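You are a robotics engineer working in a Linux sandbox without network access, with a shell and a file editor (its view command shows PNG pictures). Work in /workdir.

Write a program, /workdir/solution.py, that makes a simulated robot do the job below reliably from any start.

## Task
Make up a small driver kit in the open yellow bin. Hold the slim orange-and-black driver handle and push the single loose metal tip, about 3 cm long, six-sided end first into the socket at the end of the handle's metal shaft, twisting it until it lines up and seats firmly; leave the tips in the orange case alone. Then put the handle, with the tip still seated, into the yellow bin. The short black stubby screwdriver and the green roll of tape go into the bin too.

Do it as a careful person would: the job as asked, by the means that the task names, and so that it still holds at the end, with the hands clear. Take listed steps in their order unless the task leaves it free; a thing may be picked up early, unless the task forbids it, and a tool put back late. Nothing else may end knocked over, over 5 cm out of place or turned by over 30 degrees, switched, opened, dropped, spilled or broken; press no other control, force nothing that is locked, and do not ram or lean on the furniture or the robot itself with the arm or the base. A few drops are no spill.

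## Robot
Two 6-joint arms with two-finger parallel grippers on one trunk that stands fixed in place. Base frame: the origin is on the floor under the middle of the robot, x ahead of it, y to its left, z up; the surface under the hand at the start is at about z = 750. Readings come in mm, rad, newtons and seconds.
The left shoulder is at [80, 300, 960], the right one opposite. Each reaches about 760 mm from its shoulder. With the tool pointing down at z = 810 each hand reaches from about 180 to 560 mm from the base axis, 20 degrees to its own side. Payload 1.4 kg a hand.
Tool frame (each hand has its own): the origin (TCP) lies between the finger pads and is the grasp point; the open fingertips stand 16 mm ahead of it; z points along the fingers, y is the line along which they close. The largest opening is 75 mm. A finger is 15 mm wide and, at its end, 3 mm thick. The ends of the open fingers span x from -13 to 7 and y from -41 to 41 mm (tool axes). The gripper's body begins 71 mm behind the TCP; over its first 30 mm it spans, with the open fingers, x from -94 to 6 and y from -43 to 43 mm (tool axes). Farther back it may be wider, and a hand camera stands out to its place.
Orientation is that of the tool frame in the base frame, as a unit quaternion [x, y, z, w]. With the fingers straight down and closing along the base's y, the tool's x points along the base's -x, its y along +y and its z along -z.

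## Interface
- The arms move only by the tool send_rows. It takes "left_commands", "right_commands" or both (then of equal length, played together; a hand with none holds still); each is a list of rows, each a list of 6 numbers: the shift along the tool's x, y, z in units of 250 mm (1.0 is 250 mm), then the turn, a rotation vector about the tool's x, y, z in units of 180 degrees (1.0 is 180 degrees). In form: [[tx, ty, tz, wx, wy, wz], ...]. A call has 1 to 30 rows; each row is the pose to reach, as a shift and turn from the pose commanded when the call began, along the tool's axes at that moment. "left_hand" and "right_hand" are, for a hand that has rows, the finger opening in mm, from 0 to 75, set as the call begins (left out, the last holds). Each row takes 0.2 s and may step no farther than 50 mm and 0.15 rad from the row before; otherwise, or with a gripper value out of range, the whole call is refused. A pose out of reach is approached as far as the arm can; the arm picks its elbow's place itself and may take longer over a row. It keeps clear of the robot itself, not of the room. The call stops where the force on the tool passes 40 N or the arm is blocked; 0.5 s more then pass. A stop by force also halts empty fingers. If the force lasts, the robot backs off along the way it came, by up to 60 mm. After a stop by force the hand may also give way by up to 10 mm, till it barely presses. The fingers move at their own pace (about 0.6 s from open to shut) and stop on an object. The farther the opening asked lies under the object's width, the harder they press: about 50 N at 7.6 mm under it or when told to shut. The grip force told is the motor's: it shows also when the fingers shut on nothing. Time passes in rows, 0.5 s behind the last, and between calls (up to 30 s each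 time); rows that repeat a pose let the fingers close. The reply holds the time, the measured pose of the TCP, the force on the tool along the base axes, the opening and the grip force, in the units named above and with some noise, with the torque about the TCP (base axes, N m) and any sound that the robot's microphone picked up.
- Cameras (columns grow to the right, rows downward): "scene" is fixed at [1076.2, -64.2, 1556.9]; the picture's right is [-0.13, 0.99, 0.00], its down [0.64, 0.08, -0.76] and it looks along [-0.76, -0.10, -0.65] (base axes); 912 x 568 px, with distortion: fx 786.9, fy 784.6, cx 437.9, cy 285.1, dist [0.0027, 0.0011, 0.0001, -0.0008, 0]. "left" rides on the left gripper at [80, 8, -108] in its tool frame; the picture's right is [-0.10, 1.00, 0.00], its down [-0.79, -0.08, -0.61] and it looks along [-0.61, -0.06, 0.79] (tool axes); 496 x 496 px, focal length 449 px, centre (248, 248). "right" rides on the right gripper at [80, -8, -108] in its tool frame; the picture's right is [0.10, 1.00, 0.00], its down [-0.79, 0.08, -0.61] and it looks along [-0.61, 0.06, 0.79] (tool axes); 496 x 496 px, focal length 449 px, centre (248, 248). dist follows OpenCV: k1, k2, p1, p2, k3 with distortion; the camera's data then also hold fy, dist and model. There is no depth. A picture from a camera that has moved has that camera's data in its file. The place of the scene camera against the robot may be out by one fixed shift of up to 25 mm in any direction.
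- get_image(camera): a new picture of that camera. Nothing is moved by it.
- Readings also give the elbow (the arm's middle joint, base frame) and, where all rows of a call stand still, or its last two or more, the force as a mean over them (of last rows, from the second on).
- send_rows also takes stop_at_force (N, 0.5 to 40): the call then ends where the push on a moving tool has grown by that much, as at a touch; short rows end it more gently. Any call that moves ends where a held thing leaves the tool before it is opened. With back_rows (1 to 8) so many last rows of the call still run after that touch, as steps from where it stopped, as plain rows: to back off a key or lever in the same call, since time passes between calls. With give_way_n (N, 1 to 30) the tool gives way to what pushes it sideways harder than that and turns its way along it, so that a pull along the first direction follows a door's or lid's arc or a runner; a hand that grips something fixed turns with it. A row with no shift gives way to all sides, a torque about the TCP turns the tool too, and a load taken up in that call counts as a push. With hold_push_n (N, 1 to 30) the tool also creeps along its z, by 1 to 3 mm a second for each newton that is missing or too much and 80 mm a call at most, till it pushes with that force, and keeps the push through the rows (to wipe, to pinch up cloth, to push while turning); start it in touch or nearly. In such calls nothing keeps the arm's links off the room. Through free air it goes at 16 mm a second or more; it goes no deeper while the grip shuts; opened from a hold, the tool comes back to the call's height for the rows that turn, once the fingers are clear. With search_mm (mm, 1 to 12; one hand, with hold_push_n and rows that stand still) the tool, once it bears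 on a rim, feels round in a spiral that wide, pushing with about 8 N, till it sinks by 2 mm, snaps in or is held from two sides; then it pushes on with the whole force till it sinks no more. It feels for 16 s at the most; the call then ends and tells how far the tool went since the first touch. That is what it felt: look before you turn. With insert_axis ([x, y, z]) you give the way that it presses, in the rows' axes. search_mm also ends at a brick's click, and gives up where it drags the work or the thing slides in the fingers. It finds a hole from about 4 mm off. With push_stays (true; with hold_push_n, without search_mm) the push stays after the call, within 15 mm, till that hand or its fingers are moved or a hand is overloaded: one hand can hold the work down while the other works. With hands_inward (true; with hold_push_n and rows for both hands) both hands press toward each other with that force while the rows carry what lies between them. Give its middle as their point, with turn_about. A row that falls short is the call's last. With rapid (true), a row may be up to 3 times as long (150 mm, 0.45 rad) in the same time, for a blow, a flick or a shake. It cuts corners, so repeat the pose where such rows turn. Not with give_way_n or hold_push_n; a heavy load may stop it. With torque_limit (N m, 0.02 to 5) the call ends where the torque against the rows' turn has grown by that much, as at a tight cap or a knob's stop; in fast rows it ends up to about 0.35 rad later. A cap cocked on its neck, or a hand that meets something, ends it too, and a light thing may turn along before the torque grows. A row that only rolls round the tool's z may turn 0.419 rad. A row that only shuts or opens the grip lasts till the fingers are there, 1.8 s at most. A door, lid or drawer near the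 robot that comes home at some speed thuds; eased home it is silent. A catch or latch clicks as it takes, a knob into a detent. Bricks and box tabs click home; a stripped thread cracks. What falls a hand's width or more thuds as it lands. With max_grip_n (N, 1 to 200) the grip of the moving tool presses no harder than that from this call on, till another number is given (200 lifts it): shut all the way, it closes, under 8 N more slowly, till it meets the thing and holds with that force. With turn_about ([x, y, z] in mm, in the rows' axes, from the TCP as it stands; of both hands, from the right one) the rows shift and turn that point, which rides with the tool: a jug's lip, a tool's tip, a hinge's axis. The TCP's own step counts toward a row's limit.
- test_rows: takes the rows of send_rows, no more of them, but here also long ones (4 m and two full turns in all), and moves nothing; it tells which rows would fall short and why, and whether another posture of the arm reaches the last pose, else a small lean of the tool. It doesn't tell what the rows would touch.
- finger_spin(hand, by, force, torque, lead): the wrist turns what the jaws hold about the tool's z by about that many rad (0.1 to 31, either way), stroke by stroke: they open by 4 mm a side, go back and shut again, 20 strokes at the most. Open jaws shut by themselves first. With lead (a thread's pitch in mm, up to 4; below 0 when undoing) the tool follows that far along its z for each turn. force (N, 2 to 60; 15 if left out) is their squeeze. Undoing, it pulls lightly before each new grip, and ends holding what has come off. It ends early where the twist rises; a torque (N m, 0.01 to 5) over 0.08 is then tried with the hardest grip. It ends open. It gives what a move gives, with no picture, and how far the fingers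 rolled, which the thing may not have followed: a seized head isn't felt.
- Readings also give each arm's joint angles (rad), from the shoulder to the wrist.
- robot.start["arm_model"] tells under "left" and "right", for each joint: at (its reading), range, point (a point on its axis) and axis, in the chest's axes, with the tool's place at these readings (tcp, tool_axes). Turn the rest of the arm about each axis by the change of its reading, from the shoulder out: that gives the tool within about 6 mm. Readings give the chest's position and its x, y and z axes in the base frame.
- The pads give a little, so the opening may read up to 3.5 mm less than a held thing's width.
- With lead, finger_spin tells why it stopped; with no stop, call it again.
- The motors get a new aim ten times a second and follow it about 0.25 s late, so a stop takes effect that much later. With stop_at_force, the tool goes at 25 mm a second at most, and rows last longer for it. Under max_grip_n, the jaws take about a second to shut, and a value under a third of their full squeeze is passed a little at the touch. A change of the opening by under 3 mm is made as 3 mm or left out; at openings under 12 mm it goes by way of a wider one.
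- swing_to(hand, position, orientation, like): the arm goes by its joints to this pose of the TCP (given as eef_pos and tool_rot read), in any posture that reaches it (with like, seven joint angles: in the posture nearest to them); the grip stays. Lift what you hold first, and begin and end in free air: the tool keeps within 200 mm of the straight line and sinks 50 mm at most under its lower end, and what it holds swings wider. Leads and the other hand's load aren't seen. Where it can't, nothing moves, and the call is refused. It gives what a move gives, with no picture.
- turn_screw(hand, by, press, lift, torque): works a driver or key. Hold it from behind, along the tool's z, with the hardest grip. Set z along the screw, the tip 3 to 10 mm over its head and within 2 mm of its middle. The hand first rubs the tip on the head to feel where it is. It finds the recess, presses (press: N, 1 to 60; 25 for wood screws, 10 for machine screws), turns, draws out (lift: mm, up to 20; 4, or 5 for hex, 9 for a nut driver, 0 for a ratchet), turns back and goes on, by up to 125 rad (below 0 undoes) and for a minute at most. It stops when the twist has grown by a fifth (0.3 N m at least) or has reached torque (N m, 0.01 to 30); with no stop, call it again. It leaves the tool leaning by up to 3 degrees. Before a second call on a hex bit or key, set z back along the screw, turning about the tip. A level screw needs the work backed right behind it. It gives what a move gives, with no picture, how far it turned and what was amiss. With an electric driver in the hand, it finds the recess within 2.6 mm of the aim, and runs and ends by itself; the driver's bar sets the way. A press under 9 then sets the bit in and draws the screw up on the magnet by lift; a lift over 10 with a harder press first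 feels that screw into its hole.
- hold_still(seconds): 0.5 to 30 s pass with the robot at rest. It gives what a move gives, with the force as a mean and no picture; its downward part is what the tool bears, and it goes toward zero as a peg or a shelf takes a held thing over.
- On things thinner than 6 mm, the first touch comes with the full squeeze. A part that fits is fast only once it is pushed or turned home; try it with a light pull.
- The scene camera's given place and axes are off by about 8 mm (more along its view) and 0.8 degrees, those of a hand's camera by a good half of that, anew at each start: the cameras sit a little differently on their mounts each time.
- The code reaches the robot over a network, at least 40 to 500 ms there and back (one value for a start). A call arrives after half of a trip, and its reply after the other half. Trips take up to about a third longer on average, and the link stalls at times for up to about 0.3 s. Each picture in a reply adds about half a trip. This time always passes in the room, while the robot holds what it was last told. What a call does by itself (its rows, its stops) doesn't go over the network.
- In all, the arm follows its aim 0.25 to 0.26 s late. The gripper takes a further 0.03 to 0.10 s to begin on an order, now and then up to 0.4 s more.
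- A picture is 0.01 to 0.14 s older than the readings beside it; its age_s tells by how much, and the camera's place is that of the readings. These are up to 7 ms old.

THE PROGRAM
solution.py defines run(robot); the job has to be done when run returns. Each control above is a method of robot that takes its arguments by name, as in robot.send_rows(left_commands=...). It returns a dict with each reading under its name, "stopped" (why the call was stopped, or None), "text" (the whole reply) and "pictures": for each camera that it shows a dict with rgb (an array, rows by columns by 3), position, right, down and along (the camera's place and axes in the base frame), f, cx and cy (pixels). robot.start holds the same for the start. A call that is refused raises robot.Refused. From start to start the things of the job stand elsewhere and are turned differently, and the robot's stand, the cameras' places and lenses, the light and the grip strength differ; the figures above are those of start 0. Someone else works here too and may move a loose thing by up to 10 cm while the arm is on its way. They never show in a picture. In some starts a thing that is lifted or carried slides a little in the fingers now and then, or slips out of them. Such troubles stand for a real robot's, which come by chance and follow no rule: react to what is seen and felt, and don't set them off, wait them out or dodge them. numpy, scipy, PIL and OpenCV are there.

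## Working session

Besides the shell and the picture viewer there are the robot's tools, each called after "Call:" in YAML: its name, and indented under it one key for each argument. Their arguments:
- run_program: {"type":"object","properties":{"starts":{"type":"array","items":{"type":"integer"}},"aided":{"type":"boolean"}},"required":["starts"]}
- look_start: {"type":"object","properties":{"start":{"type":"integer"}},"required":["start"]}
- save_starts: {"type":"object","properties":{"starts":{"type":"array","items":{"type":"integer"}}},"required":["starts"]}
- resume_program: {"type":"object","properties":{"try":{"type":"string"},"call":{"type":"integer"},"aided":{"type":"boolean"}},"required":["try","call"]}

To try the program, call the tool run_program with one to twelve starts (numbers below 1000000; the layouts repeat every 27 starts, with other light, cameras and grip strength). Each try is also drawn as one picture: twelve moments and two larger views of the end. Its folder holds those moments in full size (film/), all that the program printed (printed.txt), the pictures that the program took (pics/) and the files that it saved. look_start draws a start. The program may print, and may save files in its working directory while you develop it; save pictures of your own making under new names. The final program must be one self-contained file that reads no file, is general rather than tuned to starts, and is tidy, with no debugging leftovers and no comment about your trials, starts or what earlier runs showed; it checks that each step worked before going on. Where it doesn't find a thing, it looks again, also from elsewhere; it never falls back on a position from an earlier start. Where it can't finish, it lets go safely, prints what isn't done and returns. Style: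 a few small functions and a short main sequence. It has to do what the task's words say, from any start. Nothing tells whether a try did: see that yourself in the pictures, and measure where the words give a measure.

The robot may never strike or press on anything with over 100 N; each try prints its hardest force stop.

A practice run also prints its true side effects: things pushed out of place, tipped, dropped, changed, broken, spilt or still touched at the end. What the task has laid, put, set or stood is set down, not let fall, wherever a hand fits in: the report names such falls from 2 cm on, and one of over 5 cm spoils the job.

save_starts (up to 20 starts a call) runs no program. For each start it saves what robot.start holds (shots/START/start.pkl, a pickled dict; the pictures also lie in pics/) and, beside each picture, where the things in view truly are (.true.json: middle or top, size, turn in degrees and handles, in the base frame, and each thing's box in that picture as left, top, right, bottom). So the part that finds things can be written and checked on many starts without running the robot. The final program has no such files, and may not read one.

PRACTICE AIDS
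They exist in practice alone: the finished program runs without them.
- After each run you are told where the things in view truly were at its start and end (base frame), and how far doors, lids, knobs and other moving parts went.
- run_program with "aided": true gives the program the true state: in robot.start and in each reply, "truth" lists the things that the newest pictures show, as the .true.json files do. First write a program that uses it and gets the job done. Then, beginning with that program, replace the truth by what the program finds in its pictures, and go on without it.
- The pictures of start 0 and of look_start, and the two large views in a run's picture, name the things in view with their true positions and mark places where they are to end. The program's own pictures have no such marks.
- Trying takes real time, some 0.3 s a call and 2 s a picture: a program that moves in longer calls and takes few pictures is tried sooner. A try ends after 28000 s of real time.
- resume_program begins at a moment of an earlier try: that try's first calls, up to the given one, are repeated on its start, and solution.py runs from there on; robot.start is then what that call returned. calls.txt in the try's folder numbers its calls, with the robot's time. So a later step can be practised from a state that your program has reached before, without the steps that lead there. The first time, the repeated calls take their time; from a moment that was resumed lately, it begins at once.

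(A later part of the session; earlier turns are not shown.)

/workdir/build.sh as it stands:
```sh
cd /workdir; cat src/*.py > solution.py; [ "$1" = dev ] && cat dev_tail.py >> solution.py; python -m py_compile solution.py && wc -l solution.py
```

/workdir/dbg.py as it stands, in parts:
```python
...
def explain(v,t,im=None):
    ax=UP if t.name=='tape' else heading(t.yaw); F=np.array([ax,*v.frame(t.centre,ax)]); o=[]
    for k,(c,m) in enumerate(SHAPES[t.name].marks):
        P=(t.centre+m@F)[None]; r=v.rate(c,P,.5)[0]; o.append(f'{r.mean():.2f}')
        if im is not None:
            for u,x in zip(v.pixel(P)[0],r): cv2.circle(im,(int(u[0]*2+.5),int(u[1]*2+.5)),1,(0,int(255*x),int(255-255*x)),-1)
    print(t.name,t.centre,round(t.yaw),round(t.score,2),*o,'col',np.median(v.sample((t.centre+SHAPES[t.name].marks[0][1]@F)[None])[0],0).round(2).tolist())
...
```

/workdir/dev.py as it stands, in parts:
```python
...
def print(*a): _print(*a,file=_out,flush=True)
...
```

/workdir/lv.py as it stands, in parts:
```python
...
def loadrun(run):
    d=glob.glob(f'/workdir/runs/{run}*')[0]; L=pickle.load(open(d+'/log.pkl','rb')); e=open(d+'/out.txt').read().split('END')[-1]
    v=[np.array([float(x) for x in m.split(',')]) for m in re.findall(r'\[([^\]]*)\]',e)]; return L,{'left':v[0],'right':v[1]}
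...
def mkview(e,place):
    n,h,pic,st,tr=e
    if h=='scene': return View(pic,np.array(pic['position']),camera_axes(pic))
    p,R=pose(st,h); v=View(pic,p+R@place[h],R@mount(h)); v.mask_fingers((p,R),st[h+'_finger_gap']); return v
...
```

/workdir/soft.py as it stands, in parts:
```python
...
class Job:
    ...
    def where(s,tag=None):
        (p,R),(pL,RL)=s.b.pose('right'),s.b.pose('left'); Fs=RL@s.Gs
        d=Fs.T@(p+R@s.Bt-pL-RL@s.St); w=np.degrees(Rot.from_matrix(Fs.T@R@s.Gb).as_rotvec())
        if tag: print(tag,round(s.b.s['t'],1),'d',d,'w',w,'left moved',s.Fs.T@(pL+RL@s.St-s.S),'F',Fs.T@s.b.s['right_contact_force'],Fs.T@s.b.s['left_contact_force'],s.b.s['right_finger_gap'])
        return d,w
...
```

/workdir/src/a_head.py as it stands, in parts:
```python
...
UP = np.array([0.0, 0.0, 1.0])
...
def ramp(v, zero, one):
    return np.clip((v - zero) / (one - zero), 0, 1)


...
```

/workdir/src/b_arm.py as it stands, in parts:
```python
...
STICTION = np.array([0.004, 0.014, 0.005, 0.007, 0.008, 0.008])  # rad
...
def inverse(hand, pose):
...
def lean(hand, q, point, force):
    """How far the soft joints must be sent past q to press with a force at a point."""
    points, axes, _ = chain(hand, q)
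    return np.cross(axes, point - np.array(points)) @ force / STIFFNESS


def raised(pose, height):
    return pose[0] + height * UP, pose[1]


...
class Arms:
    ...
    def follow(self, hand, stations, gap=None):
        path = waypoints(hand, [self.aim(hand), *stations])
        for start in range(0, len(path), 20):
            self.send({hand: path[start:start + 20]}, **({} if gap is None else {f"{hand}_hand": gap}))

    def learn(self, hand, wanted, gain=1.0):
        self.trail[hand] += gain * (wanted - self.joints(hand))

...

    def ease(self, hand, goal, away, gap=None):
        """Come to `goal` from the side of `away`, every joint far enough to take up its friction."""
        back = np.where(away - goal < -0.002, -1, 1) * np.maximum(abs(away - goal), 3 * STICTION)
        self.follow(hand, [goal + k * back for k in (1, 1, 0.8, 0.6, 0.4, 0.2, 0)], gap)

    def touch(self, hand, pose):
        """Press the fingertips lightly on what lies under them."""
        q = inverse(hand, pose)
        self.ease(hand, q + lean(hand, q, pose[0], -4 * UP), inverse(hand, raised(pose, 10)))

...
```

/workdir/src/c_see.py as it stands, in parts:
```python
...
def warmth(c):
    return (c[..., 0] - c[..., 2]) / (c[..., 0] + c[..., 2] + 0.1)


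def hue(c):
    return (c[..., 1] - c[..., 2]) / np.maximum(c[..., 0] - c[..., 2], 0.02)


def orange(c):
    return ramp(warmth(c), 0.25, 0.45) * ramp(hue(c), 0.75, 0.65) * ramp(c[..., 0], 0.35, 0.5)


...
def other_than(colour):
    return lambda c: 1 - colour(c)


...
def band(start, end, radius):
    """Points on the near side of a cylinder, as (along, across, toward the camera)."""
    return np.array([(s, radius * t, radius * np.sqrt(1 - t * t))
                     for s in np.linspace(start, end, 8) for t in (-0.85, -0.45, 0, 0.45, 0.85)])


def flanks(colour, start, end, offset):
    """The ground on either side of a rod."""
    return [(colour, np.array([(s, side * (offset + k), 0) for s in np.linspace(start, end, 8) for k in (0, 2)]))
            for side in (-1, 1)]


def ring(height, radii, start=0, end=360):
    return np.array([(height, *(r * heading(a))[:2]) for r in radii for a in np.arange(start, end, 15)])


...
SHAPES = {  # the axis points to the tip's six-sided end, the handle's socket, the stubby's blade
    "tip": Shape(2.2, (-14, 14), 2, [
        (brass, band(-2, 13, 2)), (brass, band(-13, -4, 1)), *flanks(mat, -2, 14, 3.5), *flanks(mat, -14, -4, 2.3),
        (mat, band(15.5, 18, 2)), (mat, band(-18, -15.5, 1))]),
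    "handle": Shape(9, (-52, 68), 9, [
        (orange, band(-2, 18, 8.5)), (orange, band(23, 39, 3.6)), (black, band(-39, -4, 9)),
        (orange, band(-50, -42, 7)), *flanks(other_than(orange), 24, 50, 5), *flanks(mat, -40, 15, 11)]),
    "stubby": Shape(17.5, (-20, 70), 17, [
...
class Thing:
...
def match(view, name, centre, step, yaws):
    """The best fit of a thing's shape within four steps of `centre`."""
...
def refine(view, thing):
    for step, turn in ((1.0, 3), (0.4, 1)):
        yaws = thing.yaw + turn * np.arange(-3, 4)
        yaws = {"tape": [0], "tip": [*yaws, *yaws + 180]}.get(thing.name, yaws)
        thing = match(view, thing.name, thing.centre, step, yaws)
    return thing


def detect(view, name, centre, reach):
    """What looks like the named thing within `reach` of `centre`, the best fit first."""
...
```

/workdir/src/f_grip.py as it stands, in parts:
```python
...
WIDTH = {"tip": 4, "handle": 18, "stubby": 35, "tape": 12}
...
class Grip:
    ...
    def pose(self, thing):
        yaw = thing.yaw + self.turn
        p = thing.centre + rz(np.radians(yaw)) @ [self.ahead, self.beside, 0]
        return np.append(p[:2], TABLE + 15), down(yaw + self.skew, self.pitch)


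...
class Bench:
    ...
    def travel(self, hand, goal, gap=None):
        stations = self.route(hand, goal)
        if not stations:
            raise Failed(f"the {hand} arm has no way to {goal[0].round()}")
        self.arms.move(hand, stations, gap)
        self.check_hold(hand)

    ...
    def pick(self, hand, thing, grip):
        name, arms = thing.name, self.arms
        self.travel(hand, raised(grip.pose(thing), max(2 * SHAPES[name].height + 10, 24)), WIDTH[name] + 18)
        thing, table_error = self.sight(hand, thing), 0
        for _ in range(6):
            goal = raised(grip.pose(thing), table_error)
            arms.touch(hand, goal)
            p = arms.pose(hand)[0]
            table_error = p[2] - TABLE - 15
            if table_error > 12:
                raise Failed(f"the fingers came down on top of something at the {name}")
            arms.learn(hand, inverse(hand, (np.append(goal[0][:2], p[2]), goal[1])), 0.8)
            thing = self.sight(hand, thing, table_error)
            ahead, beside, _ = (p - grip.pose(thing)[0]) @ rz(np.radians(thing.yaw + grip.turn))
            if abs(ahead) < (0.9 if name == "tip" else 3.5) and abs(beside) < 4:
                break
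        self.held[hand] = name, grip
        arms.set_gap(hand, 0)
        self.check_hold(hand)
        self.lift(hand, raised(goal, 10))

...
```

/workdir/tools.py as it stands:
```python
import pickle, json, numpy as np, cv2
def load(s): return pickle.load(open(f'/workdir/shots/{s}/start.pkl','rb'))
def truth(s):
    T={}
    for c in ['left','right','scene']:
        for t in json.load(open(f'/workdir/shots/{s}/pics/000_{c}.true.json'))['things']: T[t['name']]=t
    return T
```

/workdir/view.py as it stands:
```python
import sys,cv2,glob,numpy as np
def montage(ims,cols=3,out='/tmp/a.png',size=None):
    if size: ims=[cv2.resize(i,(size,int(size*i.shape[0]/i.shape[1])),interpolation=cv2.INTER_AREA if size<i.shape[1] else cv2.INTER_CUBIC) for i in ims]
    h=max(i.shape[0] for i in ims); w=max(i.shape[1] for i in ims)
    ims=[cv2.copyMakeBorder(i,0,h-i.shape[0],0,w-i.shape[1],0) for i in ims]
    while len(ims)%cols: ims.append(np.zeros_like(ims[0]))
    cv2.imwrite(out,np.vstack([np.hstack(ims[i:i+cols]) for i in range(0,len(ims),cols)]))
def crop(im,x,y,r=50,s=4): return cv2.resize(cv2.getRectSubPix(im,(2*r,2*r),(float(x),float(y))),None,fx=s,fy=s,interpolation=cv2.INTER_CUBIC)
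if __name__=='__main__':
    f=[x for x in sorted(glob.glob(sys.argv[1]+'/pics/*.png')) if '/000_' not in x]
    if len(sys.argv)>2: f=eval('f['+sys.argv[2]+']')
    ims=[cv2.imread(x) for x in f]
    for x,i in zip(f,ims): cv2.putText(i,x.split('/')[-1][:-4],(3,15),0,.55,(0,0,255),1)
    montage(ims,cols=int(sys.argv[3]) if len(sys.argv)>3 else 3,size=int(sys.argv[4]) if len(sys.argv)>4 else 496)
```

View /tmp/a.png

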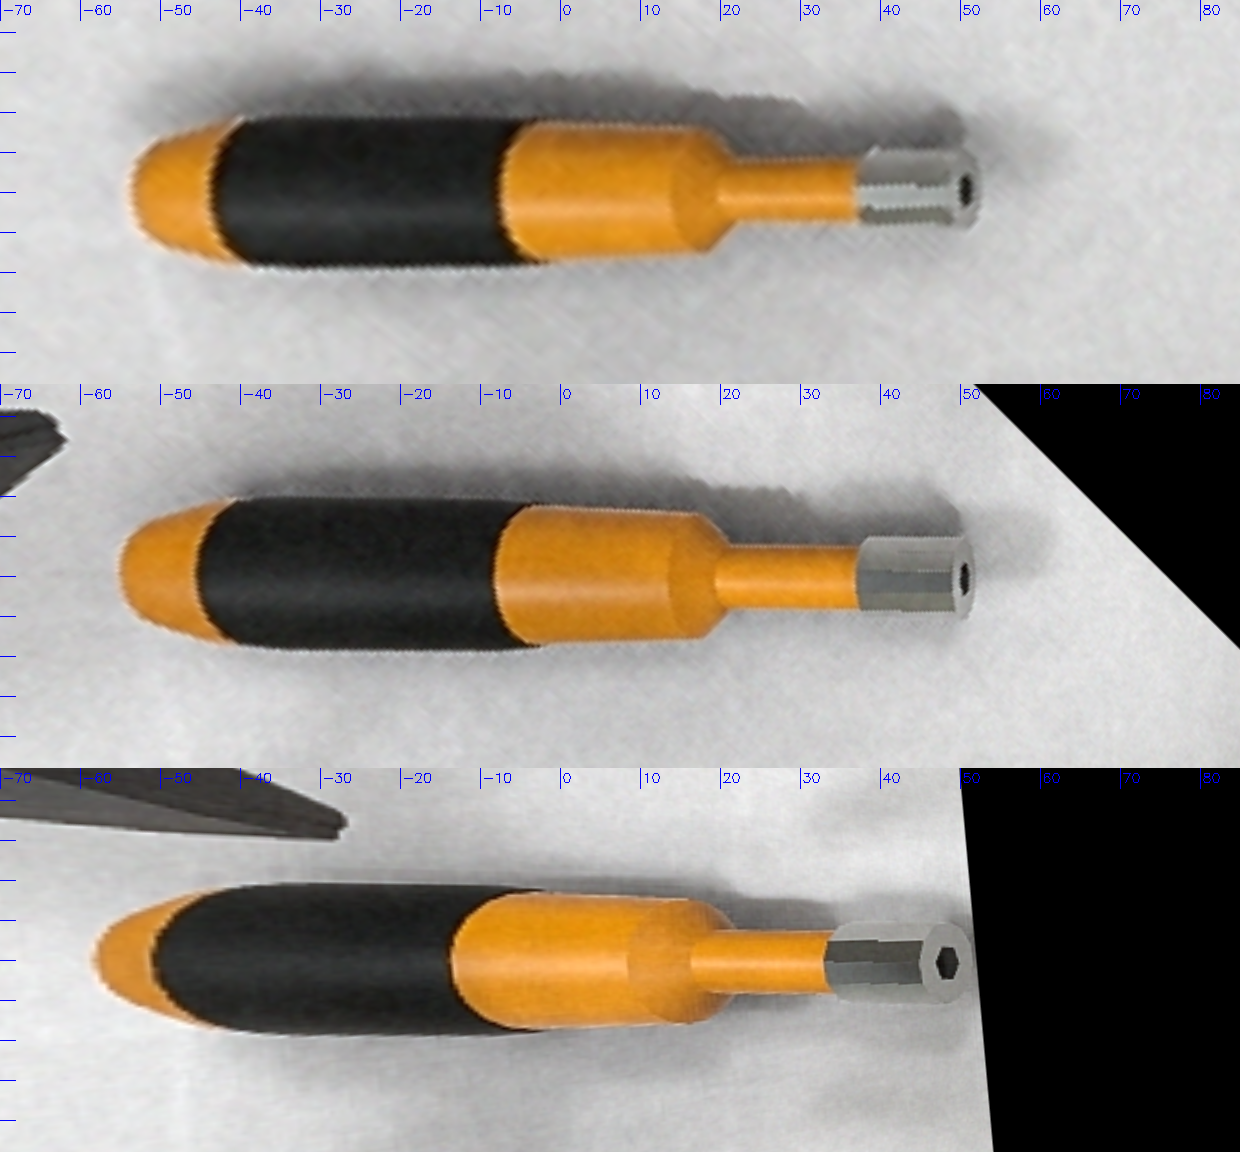

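```bash
cd /workdir; python - <<'E'
import re
def sub(f,a,b):
    s=open(f).read(); assert a in s,(f,a); open(f,'w').write(s.replace(a,b))
sub('src/c_see.py','''        (orange, band(-2, 18, 8.5)), (orange, band(23, 39, 3.6)), (black, band(-39, -4, 9)),
        (orange, band(-50, -42, 7)), *flanks(other_than(orange), 24, 50, 5), *flanks(mat, -40, 15, 11)]),''',
'''        (orange, band(-2.5, 15, 8.4)), (orange, band(23, 37, 3.7)), (black, band(-39, -4.5, 9.1)),
        (other_than(orange), band(40.5, 49, 4.8)), *flanks(other_than(orange), 24, 50, 5), *flanks(mat, -40, 15, 11)]),''')
sub('src/c_see.py','ramp(warmth(c), 0.25, 0.45) * ramp(hue(c), 0.75, 0.65) * ramp(c[..., 0], 0.35, 0.5)','ramp(warmth(c), 0.22, 0.38) * ramp(hue(c), 0.75, 0.65) * ramp(c[..., 0], 0.3, 0.45)')
sub('src/b_arm.py','''    def touch(self, hand, pose):''','''    def hover(self, hand, pose):
        q = inverse(hand, pose)
        self.ease(hand, q, inverse(hand, raised(pose, 10)))
        self.learn(hand, q)

    def touch(self, hand, pose):''')
sub('src/f_grip.py','''        self.travel(hand, raised(grip.pose(thing), max(2 * SHAPES[name].height + 10, 24)), WIDTH[name] + 18)
''','''        above = raised(grip.pose(thing), max(2 * SHAPES[name].height + 10, 24))
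        self.travel(hand, above, WIDTH[name] + 18)
        arms.hover(hand, above)
''')
E
cat > ed.py <<'E'
def sub(f,a,b):
    f='/workdir/src/'+f if '/' not in f and not f.startswith('dev') else f
    s=open(f).read(); assert s.count(a)==1,(f,a,s.count(a)); open(f,'w').write(s.replace(a,b))
E
python dbg.py 021 handle '(10,14,18,22,24)'; sh build.sh dev
```

```text
handle [444.  21. 759.] 180 0.91 0.94 1.00 0.87 1.00 1.00 1.00 1.00 1.00 col [1.0299999713897705, 0.6899999976158142, 0.25999999046325684]
handle [459.7   1.3 759. ] 182 0.86 0.98 0.99 0.88 1.00 1.00 1.00 0.86 1.00 col [0.9200000166893005, 0.6100000143051147, 0.1599999964237213]
handle [465.7   2.  759. ] 182 0.9 0.99 0.99 0.88 1.00 1.00 1.00 0.92 1.00 col [0.8899999856948853, 0.5699999928474426, 0.17000000178813934]
handle [466.6   2.1 759. ] 179 0.86 0.99 0.92 0.86 1.00 1.00 1.00 0.94 1.00 col [0.9900000095367432, 0.6499999761581421, 0.28999999165534973]
handle [462.3   3.1 759. ] 180 0.47 0.60 0.73 0.75 1.00 1.00 0.94 1.00 0.69 col [0.5799999833106995, 0.4099999964237213, 0.23000000417232513]
1210 solution.py
```

Call:
run_program:
  starts: [0]
  aided: true

```text
start 0: the program ran to its end; ended at 78 s after 57 calls; force stops 0; side effects: bit handle is still touched; picture: runs/022_start0/film.png
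truly, at the start (base frame, mm): bit handle middle [470.0, 0.0, 759.0], turned -90.0 degrees; parts bin middle [507.0, -428.0, 816.0], turned 91.0 degrees; insulating tape middle [485.0, -86.0, 759.0], turned -180.0 degrees; stubby screwdriver middle [458.0, 200.0, 766.0], turned -57.0 degrees; T10 star bit middle [430.0, -215.0, 752.0], turned -90.0 degrees; tweezers leg middle [602.0, 153.0, 754.0], turned to -0.0 degrees (shut 0.0, open 6.0); small plastic cup middle [650.0, 380.0, 772.0], turned 90.0 degrees; tweezers middle [608.0, 156.0, 754.0], turned 90.0 degrees; steel parts dish middle [680.0, 200.0, 759.0], turned 86.0 degrees; soldering iron plug middle [665.0, -570.0, 807.0], turned 90.0 degrees; soldering iron cord middle [781.0, -377.0, 778.0]; disc drive tray middle [783.0, -404.0, 764.0], slid to 0.0 (shut 0.0, open 95.0); laptop bottom shell middle [781.0, -117.0, 775.0], turned 90.0 degrees; disc drive middle [794.0, -407.0, 765.0], turned 97.0 degrees; palm rest middle [802.0, -411.0, 756.0], turned 90.0 degrees; laptop display middle [796.0, -131.0, 758.0], turned 90.0 degrees
truly, at the end (base frame, mm): bit handle middle [468.0, 127.0, 829.0], turned -110.0 degrees; parts bin middle [507.0, -428.0, 816.0], turned 91.0 degrees; insulating tape middle [485.0, -86.0, 759.0], turned -180.0 degrees; stubby screwdriver middle [458.0, 200.0, 766.0], turned -57.0 degrees; T10 star bit middle [430.0, -215.0, 752.0], turned -90.0 degrees; tweezers leg middle [602.0, 153.0, 754.0], turned to -0.0 degrees (shut 0.0, open 6.0); tweezers middle [608.0, 156.0, 754.0], turned 90.0 degrees; steel parts dish middle [680.0, 200.0, 759.0], turned 86.0 degrees; laptop bottom shell middle [781.0, -117.0, 775.0], turned 90.0 degrees; laptop display middle [796.0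, -131.0, 758.0], turned 90.0 degrees; soldering iron cord middle [781.0, -377.0, 778.0]; palm rest middle [802.0, -411.0, 756.0], turned 90.0 degrees; soldering iron plug middle [665.0, -570.0, 807.0], turned 90.0 degrees
truly, parts that move: tweezers leg turns from 0 (shut) to 6 (open) degrees: -0 at the start, -0 to -0 on the way, -0 at the end; disc drive tray slides from 0 (shut) to 95 (open) mm: 0 at the start, 0 to 0 on the way, 0 at the end; bench socket switch turns from -14 (shut) to 14 (open) degrees: -14 at the start, -14 to -14 on the way, -14 at the end; disc drive eject button slides from 0 (shut) to 2 (open) mm: -0 at the start, -0 to -0 on the way, -0 at the end; bit case lid turns from 0 (shut) to 180 (open) degrees: 180 at the start, 180 to 180 on the way, 180 at the end
```

```bash
cd /workdir; tail -n +10 runs/022_start0/out.txt | cut -c1-200; python lv.py 022 20 100
```

```text
[19] choose_grip  handle[466.2   2.4] 182 s0.90 left (G(0,-20,10,0,0)) -> G(0,-20,10,0,0) 
[19] pick  left handle[466.2   2.4] 182 s0.90 G(0,-20,10,0,0)
 [23] sight  left handle[466.2   2.4] 182 s0.90 -> handle[467.    2.4] 179 s0.88 
 [24] touch  left [457.    2.6 765. ] x[-0.94, 0.02, -0.34] y[0.02, 1.0, 0.0] -> None [-2.7  6.   0.4]
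 [25] sight  left handle[467.    2.4] 179 s0.88 0.40 -> handle[464.    2.6] 180 s0.46 
 [26] touch  left [454.    2.6 765.4] x[-0.94, 0.0, -0.34] y[0.0, 1.0, 0.0] -> None [-0.5  5.8 -0.5]
 [27] sight  left handle[464.    2.6] 180 s0.46 -0.10 -> handle[462.4   2.2] 180 s0.43 
 [28] touch  left [452.4   2.2 764.9] x[-0.94, 0.0, -0.34] y[0.0, 1.0, 0.0] -> None [0.9 5.9 0.1]
 [29] sight  left handle[462.4   2.2] 180 s0.43 0.00 -> handle[462.6   1.8] 180 s0.44 
 [30] touch  left [452.6   1.8 765. ] x[-0.94, 0.0, -0.34] y[0.0, 1.0, 0.0] -> None [0.1 5.1 0.2]
 [31] sight  left handle[462.6   1.8] 180 s0.44 0.20 -> handle[461.2   1.6] 180 s0.45 
 [32] touch  left [451.2   1.6 765.2] x[-0.94, 0.0, -0.34] y[0.0, 1.0, 0.0] -> None [ 0.1 -7.6 -0.6]
 [33] sight  left handle[461.2   1.6] 180 s0.45 -0.40 -> handle[463.8   0.2] 178 s0.43 
 [34] touch  left [453.8   0.5 764.6] x[-0.94, 0.03, -0.34] y[0.03, 1.0, 0.0] -> None [-2.3 -5.3  0.1]
 [35] sight  left handle[463.8   0.2] 178 s0.43 -0.30 -> handle[463.4   1.6] 179 s0.42 
 [36] set_gap  left 0 -> None 17.6
[37] find  tip
 [38] candidates   tip [330.  50. 750.] 520 -> (tip[ 408.  -192.2] 91 s0.79, tip[447. 194.] 298 s0.20) 
 [45] candidates   tip [ 408.  -192.2  752. ] 160 -> (tip[ 424.  -218.2] 456 s0.80, tip[302.  -96.6] 109 s0.19) 
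 [49] candidates   tip [ 424.  -218.2  752. ] 130 -> (tip[ 427.  -218.8] 94 s0.97, tip[ 417.6 -141.8] 79 s0.27) 
[50] choose_grip  tip[ 427.  -218.8] 94 s0.97 right list7 -> G(0,0,-5.5,0,0) 
[50] pick  right tip[ 427.  -218.8] 94 s0.97 G(0,0,-5.5,0,0)
 [55] sight  right tip[ 427.  -218.8] 94 s0.97 -> tip[ 423.6 -212. ] 95 s0.99 
 [56] touch  right [ 424.1 -217.5  765. ] x[-0.09, 1.0, 0.0] y[1.0, 0.09, 0.0] -> None [-5.4  1.3 -1.6]
 [57] !! sight Failed('the tip does not lie as it did')
[57] Traceback (most recent call last):
  File "solution.py", line 1207, in run
    try: _run(_Robot(robot))
         ~~~~^^^^^^^^^^^^^^^
  File "solution.py", line 1144, in run
    seat_tip(bench)
    ~~~~~~~~^^^^^^^
  File "solution.py", line 1108, in seat_tip
    bench.fetch("tip", "right", TIP_GRIPS)
    ~~~~~~~~~~~^^^^^^^^^^^^^^^^^^^^^^^^^^^
  File "solution.py", line 833, in fetch
    self.pick(taker, thing, replace(grip))
    ~~~~~~~~~^^^^^^^^^^^^^^^^^^^^^^^^^^^^^
  File "solution.py", line 1169, in g
    try: r = f(*a, **k)
             ~^^^^^^^^^
  File "solution.py", line 788, in pick
    thing = self.sight(hand, thing, table_error)
  File "solution.py", line 1169, in g
    try: r = f(*a, **k)
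             ~^^^^^^^^^
  File "solution.py", line 771, in sight
    raise Failed(f"the {thing.name} does not lie as it did")
<run_path>.Failed: the tip does not lie as it did

[57] END {'left': array([  78.9,    5. , -101.4]), 'right': array([ 75.4,  -3.9, -99.6])} 8
```

View /tmp/a.png

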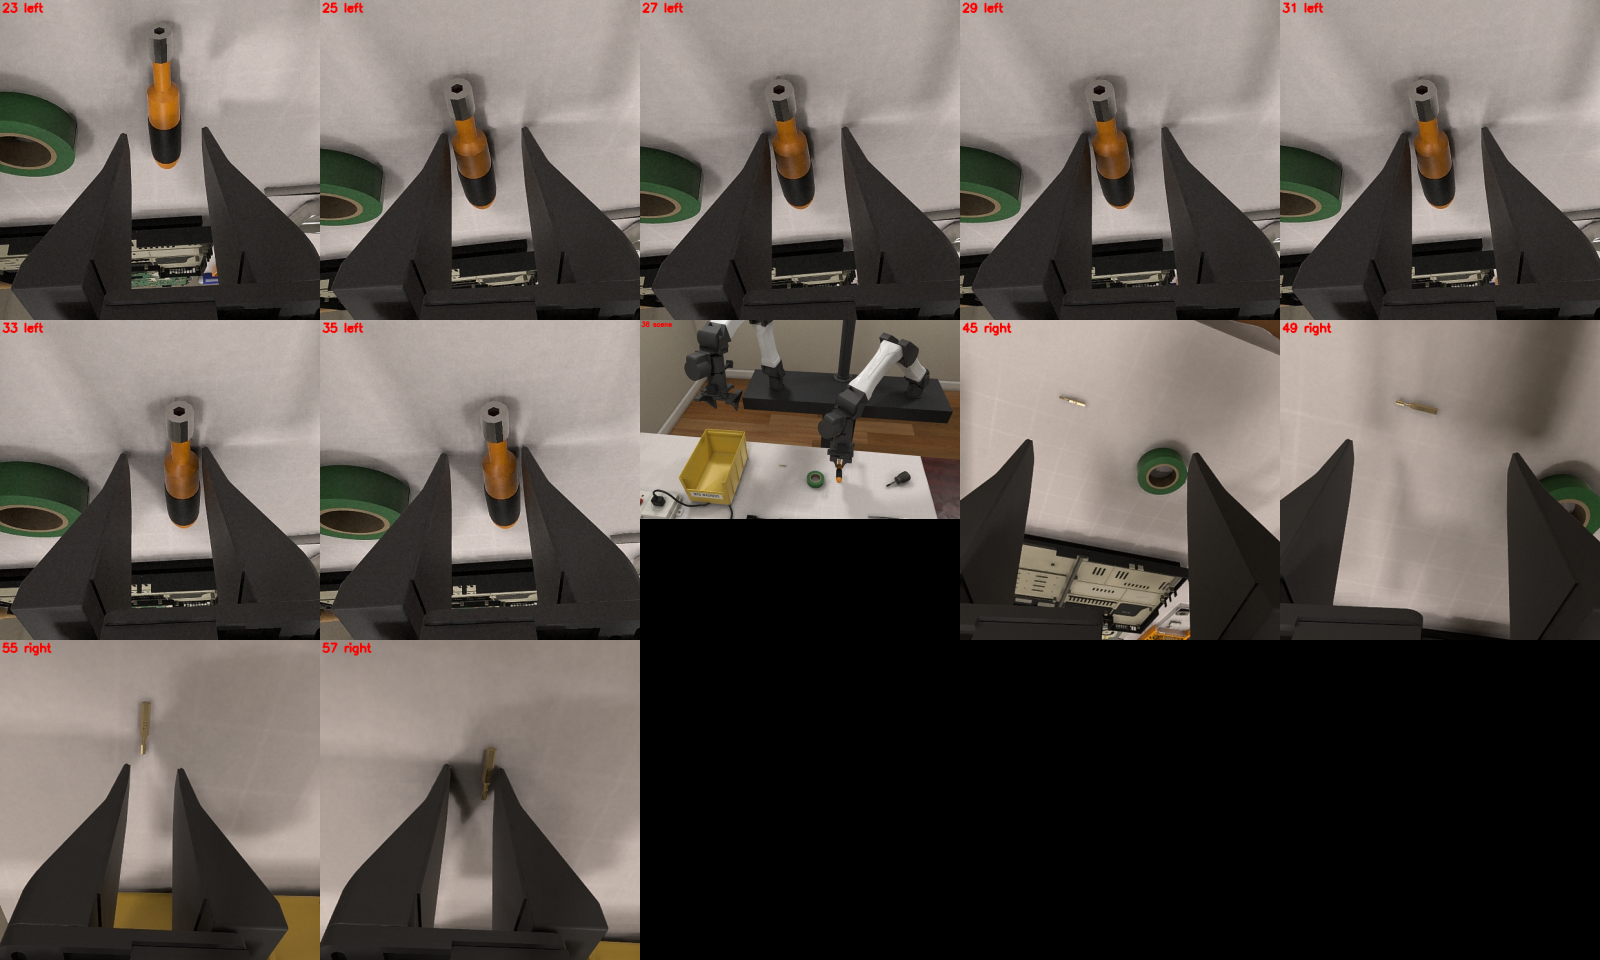

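```bash
cd /workdir; python - <<'E'
from ed import sub
sub('b_arm.py','''    def ease(self, hand, goal, away, gap=None):
        """Come to `goal` from the side of `away`, every joint far enough to take up its friction."""
        back = np.where(away - goal < -0.002, -1, 1) * np.maximum(abs(away - goal), 3 * STICTION)
        self.follow(hand, [goal + k * back for k in (1, 1, 0.8, 0.6, 0.4, 0.2, 0)], gap)
''','''    def ease(self, hand, goal, away, *onward):
        """Come to `goal` from the side of `away`, every joint far enough to take up its friction."""
        back = np.where(away - goal < -0.004, -1, 1) * np.maximum(abs(away - goal), 3 * STICTION)
        self.follow(hand, [goal + k * back for k in (1, 1, 0.8, 0.6, 0.4, 0.2, 0)] + list(onward))
''')
sub('b_arm.py','inverse(hand, raised(pose, 10)))\n        self.learn','inverse(hand, raised(pose, 15)))\n        self.learn')
sub('b_arm.py','''        q = inverse(hand, pose)
        self.ease(hand, q + lean(hand, q, pose[0], -4 * UP), inverse(hand, raised(pose, 10)))
''','''        q, near = inverse(hand, pose), inverse(hand, raised(pose, 6))
        self.ease(hand, near, inverse(hand, raised(pose, 21)), near, q, q + lean(hand, q, pose[0], -3 * UP))
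''')
E
python dbg.py 022 tip '(45,49,55,57)'; sh build.sh dev
```

```text
tip [ 424. -218.  752.] 96 0.8 0.66 0.96 1.00 1.00 1.00 1.00 1.00 1.00 col [0.8500000238418579, 0.800000011920929, 0.6499999761581421]
tip [ 427.3 -218.8  752. ] 93 0.97 0.99 0.95 1.00 1.00 1.00 1.00 1.00 1.00 col [0.6000000238418579, 0.5400000214576721, 0.4099999964237213]
tip [ 423.8 -212.4  752. ] 95 0.99 1.00 0.97 1.00 1.00 1.00 1.00 1.00 1.00 col [0.6700000166893005, 0.6100000143051147, 0.44999998807907104]
tip [ 425.7 -202.2  752. ] 163 0.25 0.37 0.45 0.99 0.68 1.00 0.50 1.00 0.99 col [0.6800000071525574, 0.6600000262260437, 0.6600000262260437]
1210 solution.py
```

Call:
run_program:
  starts: [0]
  aided: true

```text
start 0: the program ran to its end; ended at 66 s after 47 calls; force stops 0; side effects: bit handle is still touched; picture: runs/023_start0/film.png
truly, at the start (base frame, mm): bit handle middle [470.0, 0.0, 759.0], turned -90.0 degrees; parts bin middle [507.0, -428.0, 816.0], turned 91.0 degrees; insulating tape middle [485.0, -86.0, 759.0], turned -180.0 degrees; stubby screwdriver middle [458.0, 200.0, 766.0], turned -57.0 degrees; T10 star bit middle [430.0, -215.0, 752.0], turned -90.0 degrees; tweezers leg middle [602.0, 153.0, 754.0], turned to -0.0 degrees (shut 0.0, open 6.0); small plastic cup middle [650.0, 380.0, 772.0], turned 90.0 degrees; tweezers middle [608.0, 156.0, 754.0], turned 90.0 degrees; steel parts dish middle [680.0, 200.0, 759.0], turned 86.0 degrees; soldering iron plug middle [665.0, -570.0, 807.0], turned 90.0 degrees; soldering iron cord middle [781.0, -377.0, 778.0]; disc drive tray middle [783.0, -404.0, 764.0], slid to 0.0 (shut 0.0, open 95.0); laptop bottom shell middle [781.0, -117.0, 775.0], turned 90.0 degrees; disc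 drive middle [794.0, -407.0, 765.0], turned 97.0 degrees; palm rest middle [802.0, -411.0, 756.0], turned 90.0 degrees; laptop display middle [796.0, -131.0, 758.0], turned 90.0 degrees
truly, at the end (base frame, mm): bit handle middle [463.0, 130.0, 829.0], turned -111.0 degrees; parts bin middle [507.0, -428.0, 816.0], turned 91.0 degrees; insulating tape middle [485.0, -86.0, 759.0], turned -180.0 degrees; stubby screwdriver middle [458.0, 200.0, 766.0], turned -57.0 degrees; T10 star bit middle [430.0, -215.0, 752.0], turned -90.0 degrees; tweezers leg middle [602.0, 153.0, 754.0], turned to -0.0 degrees (shut 0.0, open 6.0); tweezers middle [608.0, 156.0, 754.0], turned 90.0 degrees; steel parts dish middle [680.0, 200.0, 759.0], turned 86.0 degrees; laptop bottom shell middle [781.0, -117.0, 775.0], turned 90.0 degrees; laptop display middle [796.0, -131.0, 758.0], turned 90.0 degrees; soldering iron cord middle [781.0, -377.0, 778.0]; palm rest middle [802.0, -411.0, 756.0], turned 90.0 degrees; soldering iron plug middle [665.0, -570.0, 807.0], turned 90.0 degrees
truly, parts that move: tweezers leg turns from 0 (shut) to 6 (open) degrees: -0 at the start, -0 to -0 on the way, -0 at the end; disc drive tray slides from 0 (shut) to 95 (open) mm: 0 at the start, 0 to 0 on the way, 0 at the end; bench socket switch turns from -14 (shut) to 14 (open) degrees: -14 at the start, -14 to -14 on the way, -14 at the end; disc drive eject button slides from 0 (shut) to 2 (open) mm: -0 at the start, -0 to -0 on the way, -0 at the end; bit case lid turns from 0 (shut) to 180 (open) degrees: 180 at the start, 180 to 180 on the way, 180 at the end
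```

```bash
cd /workdir; cat > lg.sh <<'E'
# lg.sh RUN [pattern]
for f in /workdir/runs/$1*/out.txt; do echo "== $f"; grep -v '^  File\|^    \|^ *~\|^$' $f | sed 's/ x\[[^]]*\] y\[[^]]*\]//g; s/-> None//; s/  */ /g' | grep -E "${2:-.}" | cut -c1-${3:-170}; done
E
sh lg.sh 023 | tail -n +11; cat > tipz.py <<'E'
from dbg import *
L,place=loadrun(sys.argv[1]); ims=[]
for e in L:
    if e[0] in eval(sys.argv[2]):
        v=mkview(e,place); im=crop(np.ascontiguousarray(e[2]['rgb'][...,::-1]),255,205,70,5); ims.append(np.clip(im*1.6,0,255).astype(np.uint8))
montage(ims,len(ims))
E
python tipz.py 023 '(47,)'; python - <<'E'
from dbg import *
L,place=loadrun('023'); e=L[-1]; v=mkview(e,place); p,R=pose(e[3],'right'); print(p)
v.origin[2]-=p[2]-765
for t in detect(v,'tip',p,30): explain(v,t)
t=Thing('tip',np.array([423.6,-212,752]),95); t=refine(v,match(v,'tip',t.centre,3,t.yaw+np.arange(-12,13,6))); explain(v,t)
print(v.image[170:240:6,245:275:3].round(2)[3].tolist())
E
```

```text
[19] choose_grip handle[466. 2.4] 182 s0.91 left (G(0,-20,10,0,0)) -> G(0,-20,10,0,0) 
[19] pick left handle[466. 2.4] 182 s0.91 G(0,-20,10,0,0)
 [23] sight left handle[466. 2.4] 182 s0.91 -> handle[466. 2.] 179 s0.87 
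 [24] touch left [456. 2.2 765. ] [-1.4 1.3 -0.2]
 [25] sight left handle[466. 2.] 179 s0.87 -0.20 -> handle[464.4 3. ] 180 s0.57 
 [26] set_gap left 0 17.6
[27] find tip
 [28] candidates tip [330. 50. 750.] 520 -> (tip[ 408. -192.] 88 s0.80, tip[-194. -478.] 257 s0.26) 
 [35] candidates tip [ 408. -192. 752.] 160 -> (tip[ 424. -218.6] 95 s0.81, tip[302. -94.2] 108 s0.20) 
 [39] candidates tip [ 424. -218.6 752. ] 130 -> (tip[ 427.4 -219.8] 94 s0.98, tip[ 363. -151.2] 98 s0.30) 
[40] choose_grip tip[ 427.4 -219.8] 94 s0.98 right list7 -> G(0,0,-5.5,0,0) 
[40] pick right tip[ 427.4 -219.8] 94 s0.98 G(0,0,-5.5,0,0)
 [45] sight right tip[ 427.4 -219.8] 94 s0.98 -> tip[ 423.4 -211.4] 94 s0.98 
 [46] touch right [ 423.8 -216.9 765. ] [-0.9 0.1 -1.4]
 [47] !! sight Failed('the tip does not lie as it did')
[47] Traceback (most recent call last):
<run_path>.Failed: the tip does not lie as it did
[47] END {'left': array([ 78.9, 5. , -101.4]), 'right': array([ 75.4, -3.9, -99.6])} 7
[ 422.9 -216.8  763.6]
tip [ 430.5 -203.2  752. ] 162 0.23 0.38 0.45 1.00 0.57 1.00 0.50 1.00 0.99 col [0.6800000071525574, 0.6700000166893005, 0.6600000262260437]
tip [ 438.4 -218.6  752. ] 71 0.18 0.49 0.50 0.59 0.56 0.50 0.74 1.00 0.98 col [0.6399999856948853, 0.6299999952316284, 0.6299999952316284]
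[[0.5, 0.4399999976158142, 0.3100000023841858], [0.49000000953674316, 0.4300000071525574, 0.3100000023841858], [0.49000000953674316, 0.4399999976158142, 0.30000001192092896], [0.6499999761581421, 0.5899999737739563, 0.46000000834465027], [0.6100000143051147, 0.5899999737739563, 0.5799999833106995], [0.5899999737739563, 0.5899999737739563, 0.5899999737739563], [0.6299999952316284, 0.6200000047683716, 0.6200000047683716], [0.6399999856948853, 0.6399999856948853, 0.6399999856948853], [0.6899999976158142, 0.6899999976158142, 0.699999988079071], [0.7099999785423279, 0.7099999785423279, 0.7099999785423279]]
```

View /tmp/a.png

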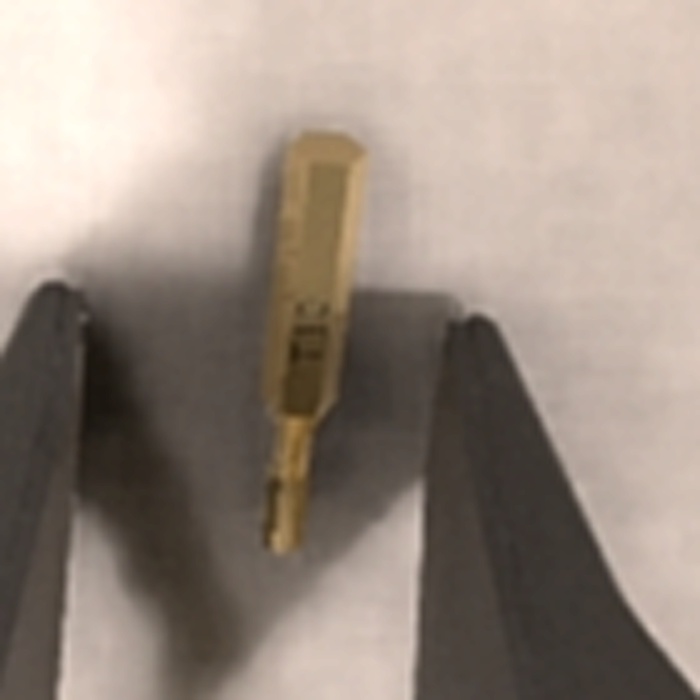

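```bash
cd /workdir; python - <<'E'
from ed import sub
sub('c_see.py','''        (brass, band(-2, 13, 2)), (brass, band(-13, -4, 1)), *flanks(mat, -2, 14, 3.5), *flanks(mat, -14, -4, 2.3),
        (mat, band(15.5, 18, 2)), (mat, band(-18, -15.5, 1))]),''','''        (brass, band(-2, 13, 2)), (brass, band(-13, -4, 1)), (mat, ring(0, (20, 26, 32))[:, [1, 2, 0]]),
        *flanks(other_than(brass), -2, 14, 3), *flanks(other_than(brass), -14, -4, 2.3),
        (other_than(brass), band(15, 17, 2)), (other_than(brass), band(-17, -15, 1))]),''')
E
python - <<'E'
from dbg import *
for run in ('022','023'):
    L,place=loadrun(run); e=L[-1]; v=mkview(e,place); p,R=pose(e[3],'right'); print(p)
    v.origin[2]-=p[2]-765
    for t in detect(v,'tip',p,30): explain(v,t)
    t=Thing('tip',np.array([423.6,-212,752]),95); t=refine(v,match(v,'tip',t.centre,3,t.yaw+np.arange(-12,13,6))); explain(v,t)
E
python lv.py 023 45 47 m; cat t_scene.py
```

```text
[ 418.7 -216.2  763.4]
tip [ 424.3 -211.6  752. ] 455 0.52 0.98 0.99 0.77 0.62 0.97 0.63 0.94 0.99 0.98 col [0.44999998807907104, 0.4000000059604645, 0.28999999165534973]
tip [ 424.6 -211.6  752. ] 93 0.52 0.95 1.00 0.76 0.69 0.93 0.64 0.93 0.98 0.98 col [0.4699999988079071, 0.41999998688697815, 0.3100000023841858]
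[ 422.9 -216.8  763.6]
tip [ 424.9 -212.2  752. ] 454 0.72 1.00 1.00 0.78 0.95 0.97 0.87 0.93 0.93 0.94 col [0.47999998927116394, 0.4300000071525574, 0.30000001192092896]
tip [ 425. -212.  752.] 94 0.72 1.00 1.00 0.77 0.96 0.96 0.87 0.93 0.97 0.91 col [0.47999998927116394, 0.4300000071525574, 0.30000001192092896]
import pickle,sys,time; sys.path.insert(0,'/workdir')
from tools import *
for f in ('a_head','c_see'): exec(open(f'/workdir/src/{f}.py').read())
np.set_printoptions(precision=0,suppress=True,linewidth=200)
N={'tip':'T10 star bit','handle':'bit handle','stubby':'stubby screwdriver','tape':'insulating tape'}
for s in eval(sys.argv[1]):
    p=load(s)['pictures']['scene']; T=truth(s); v=View(p,p['position'],np.c_[p['right'],p['down'],p['along']]); o=[]; t0=time.time()
    for n in N:
        ts=detect(v,n,np.array([330,100.]),450); t=(ts+[Thing(n,np.zeros(3),0)])[0]
        if N[n] not in T: o.append(f'{n} hidden {t.score:.2f}'.ljust(26)); continue
        c=np.array(T[N[n]]['centre']); 
        if n=='stubby': c=c-25*heading(T[N[n]]['yaw'])
        ty={'tip':T[N[n]]['yaw']+180,'handle':T[N[n]]['yaw']-90,'stubby':T[N[n]]['yaw'],'tape':0}[n]
        e=np.linalg.norm(t.centre[:2]-c[:2]); o.append(f'{n[:2]} {t.score:.2f} {ts[1].score if len(ts)>1 else 0:.2f} e{e:4.0f} a{(t.yaw-ty+180)%360-180:5.0f}'+('*' if e>50 else ' '))
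    print(s,*o,round(time.time()-t0,1),flush=True)
```

View /tmp/a.png

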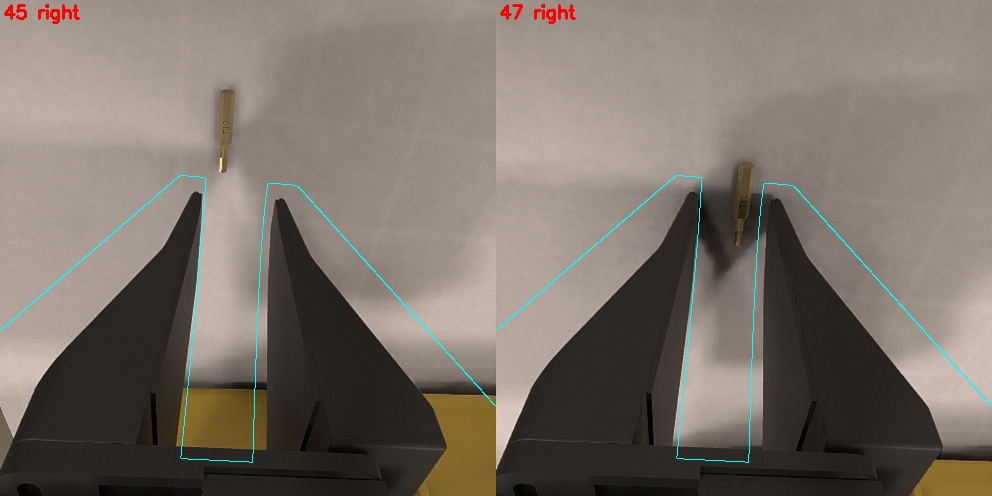

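```bash
cd /workdir; python t_scene.py 'range(0,27)'; sh build.sh dev
```

```text
0 ti 0.71 0.48 e  32 a    1  ha 0.91 0.33 e  33 a   -1  st 0.81 0.40 e  35 a   -1  ta 1.00 0.00 e  31 a    0  2.7
1 ti 0.71 0.43 e  21 a    0  ha 0.83 0.29 e  16 a    1  st 0.89 0.47 e  18 a    4  ta 0.98 0.00 e  20 a    0  2.5
2 ti 0.70 0.13 e  25 a    0  ha 0.88 0.25 e  24 a    0  st 0.82 0.47 e  24 a    0  ta 1.00 0.00 e  25 a    0  2.2
3 ti 0.47 0.13 e  34 a   -1  ha 0.76 0.14 e  35 a    0  st 0.86 0.43 e  30 a   -4  ta 0.98 0.00 e  33 a    0  2.3
4 ti 0.65 0.33 e  12 a    0  ha 0.91 0.29 e  12 a    0  st 0.90 0.44 e  19 a    3  ta 1.00 0.00 e  15 a    0  2.2
5 ti 0.76 0.49 e  14 a    3  ha 0.89 0.36 e  15 a    1  st 0.56 0.35 e  20 a  -10  ta 1.00 0.00 e  15 a    0  2.8
6 ti 0.61 0.15 e  23 a -179  ha 0.88 0.32 e  32 a   -1  st 0.53 0.44 e 374 a   -7* ta 1.00 0.00 e  26 a    0  2.3
7 ti 0.79 0.45 e  19 a    2  ha 0.87 0.35 e  13 a    0  st 0.74 0.43 e  20 a  151  ta 1.00 0.00 e  18 a    0  2.2
8 ti 0.54 0.12 e  20 a  178  ha 0.87 0.23 e  16 a   -2  st 0.85 0.41 e  14 a   -1  ta 1.00 0.34 e  16 a    0  2.5
9 ti 0.50 0.30 e  26 a   -7  ha 0.85 0.23 e  24 a    1  st 0.93 0.49 e  29 a    2  ta 0.96 0.00 e  24 a    0  2.2
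10 ti 0.50 0.21 e  20 a  178  ha 0.69 0.19 e  24 a    1  st 0.49 0.46 e 438 a  -48* ta 0.98 0.00 e  21 a    0  2.2
11 ti 0.15 0.15 e 345 a  -98* ha 0.88 0.25 e  40 a    0  st 0.91 0.54 e  36 a    1  ta 0.99 0.47 e  37 a    0  2.1
12 ti 0.67 0.40 e  11 a    4  ha 0.87 0.37 e  12 a   -1  st 0.39 0.35 e 578 a  124* ta 1.00 0.00 e  12 a    0  2.3
13 ti 0.44 0.26 e   2 a  179  ha 0.85 0.09 e   3 a   -1  st 0.68 0.49 e   4 a   -5  ta 0.99 0.00 e   6 a    0  2.6
14 ti 0.68 0.39 e  31 a    1  ha 0.92 0.34 e  32 a    0  st 0.92 0.41 e  26 a    4  ta 1.00 0.00 e  33 a    0  2.3
15 ti 0.67 0.42 e  20 a    1  ha 0.85 0.36 e  23 a    0  st 0.87 0.41 e  17 a    5  ta 0.93 0.00 e  20 a    0  2.3
16 ti 0.68 0.31 e  24 a    0  ha 0.90 0.24 e  25 a    0  st 0.90 0.37 e  22 a   -3  ta 1.00 0.00 e  24 a    0  2.3
17 ti 0.68 0.37 e  29 a    1  ha 0.94 0.27 e  30 a   -1  st 0.88 0.48 e  31 a    2  ta 1.00 0.00 e  27 a    0  2.5
18 ti 0.66 0.41 e  21 a    0  ha 0.87 0.35 e  18 a    1  st 0.69 0.48 e  35 a  169  ta 1.00 0.00 e  21 a    0  2.4
19 ti 0.58 0.18 e  26 a  179  ha 0.78 0.22 e  29 a    0  st 0.48 0.46 e 462 a  115* ta 0.98 0.29 e  27 a    0  2.3
20 ti 0.50 0.13 e  17 a -180  ha 0.75 0.29 e  15 a    0  st 0.67 0.47 e   7 a    0  ta 0.97 0.00 e  16 a    0  2.8
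21 ti 0.63 0.41 e  38 a    0  ha 0.89 0.34 e  31 a    0  st 0.74 0.49 e  31 a   -3  ta 1.00 0.00 e  34 a    0  2.3
22 ti 0.55 0.17 e  24 a -179  ha 0.34 0.10 e  21 a    6  st 0.97 0.56 e  26 a   -1  ta 0.98 0.47 e  24 a    0  2.2
23 ti 0.61 0.17 e  16 a -180  ha 0.30 0.09 e  10 a    1  st 0.91 0.37 e  13 a    3  ta 1.00 0.00 e  16 a    0  2.3
24 ti 0.71 0.46 e  19 a    1  ha 0.91 0.33 e  17 a    0  st 0.83 0.36 e  20 a   -5  ta 1.00 0.00 e  17 a    0  2.5
25 ti 0.48 0.13 e  36 a  179  ha 0.78 0.10 e  39 a    0  st 0.60 0.43 e  41 a    3  ta 0.98 0.00 e  38 a    0  2.9
26 ti 0.49 0.14 e  42 a    0  ha 0.81 0.11 e  47 a    0  st 0.52 0.44 e  58 a   -9* ta 1.00 0.00 e  46 a    0  3.1
1211 solution.py
```

Call:
run_program:
  starts: [0]
  aided: true

```text
start 0: the program ran to its end; ended at 87 s after 59 calls; force stops 0; side effects: bit is still touched; bit handle is still touched; picture: runs/024_start0/film.png
truly, at the start (base frame, mm): bit handle middle [470.0, 0.0, 759.0], turned -90.0 degrees; parts bin middle [507.0, -428.0, 816.0], turned 91.0 degrees; insulating tape middle [485.0, -86.0, 759.0], turned -180.0 degrees; stubby screwdriver middle [458.0, 200.0, 766.0], turned -57.0 degrees; T10 star bit middle [430.0, -215.0, 752.0], turned -90.0 degrees; tweezers leg middle [602.0, 153.0, 754.0], turned to -0.0 degrees (shut 0.0, open 6.0); small plastic cup middle [650.0, 380.0, 772.0], turned 90.0 degrees; tweezers middle [608.0, 156.0, 754.0], turned 90.0 degrees; steel parts dish middle [680.0, 200.0, 759.0], turned 86.0 degrees; soldering iron plug middle [665.0, -570.0, 807.0], turned 90.0 degrees; soldering iron cord middle [781.0, -377.0, 778.0]; disc drive tray middle [783.0, -404.0, 764.0], slid to 0.0 (shut 0.0, open 95.0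); laptop bottom shell middle [781.0, -117.0, 775.0], turned 90.0 degrees; disc drive middle [794.0, -407.0, 765.0], turned 97.0 degrees; palm rest middle [802.0, -411.0, 756.0], turned 90.0 degrees; laptop display middle [796.0, -131.0, 758.0], turned 90.0 degrees
truly, at the end (base frame, mm): bit handle middle [422.0, -84.0, 832.0], turned -131.0 degrees; parts bin middle [507.0, -428.0, 816.0], turned 91.0 degrees; insulating tape middle [485.0, -86.0, 759.0], turned -180.0 degrees; stubby screwdriver middle [458.0, 200.0, 766.0], turned -57.0 degrees; T10 star bit middle [427.0, -214.0, 814.0], turned -1.0 degrees; tweezers middle [608.0, 156.0, 754.0], turned 90.0 degrees; tweezers leg middle [602.0, 153.0, 754.0], turned to -0.0 degrees (shut 0.0, open 6.0); laptop bottom shell middle [781.0, -117.0, 775.0], turned 90.0 degrees; laptop display middle [796.0, -131.0, 758.0], turned 90.0 degrees; steel parts dish middle [680.0, 200.0, 759.0], turned 86.0 degrees; soldering iron cord middle [781.0, -377.0, 778.0]; soldering iron plug middle [665.0, -570.0, 807.0], turned 90.0 degrees; disc drive middle [794.0, -407.0, 765.0], turned 97.0 degrees; palm rest middle [802.0, -411.0, 756.0], turned 90.0 degrees
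truly, parts that move: tweezers leg turns from 0 (shut) to 6 (open) degrees: -0 at the start, -0 to -0 on the way, -0 at the end; disc drive tray slides from 0 (shut) to 95 (open) mm: 0 at the start, 0 to 0 on the way, 0 at the end; bench socket switch turns from -14 (shut) to 14 (open) degrees: -14 at the start, -14 to -14 on the way, -14 at the end; disc drive eject button slides from 0 (shut) to 2 (open) mm: -0 at the start, -0 to -0 on the way, -0 at the end; bit case lid turns from 0 (shut) to 180 (open) degrees: 180 at the start, 180 to 180 on the way, 180 at the end
```

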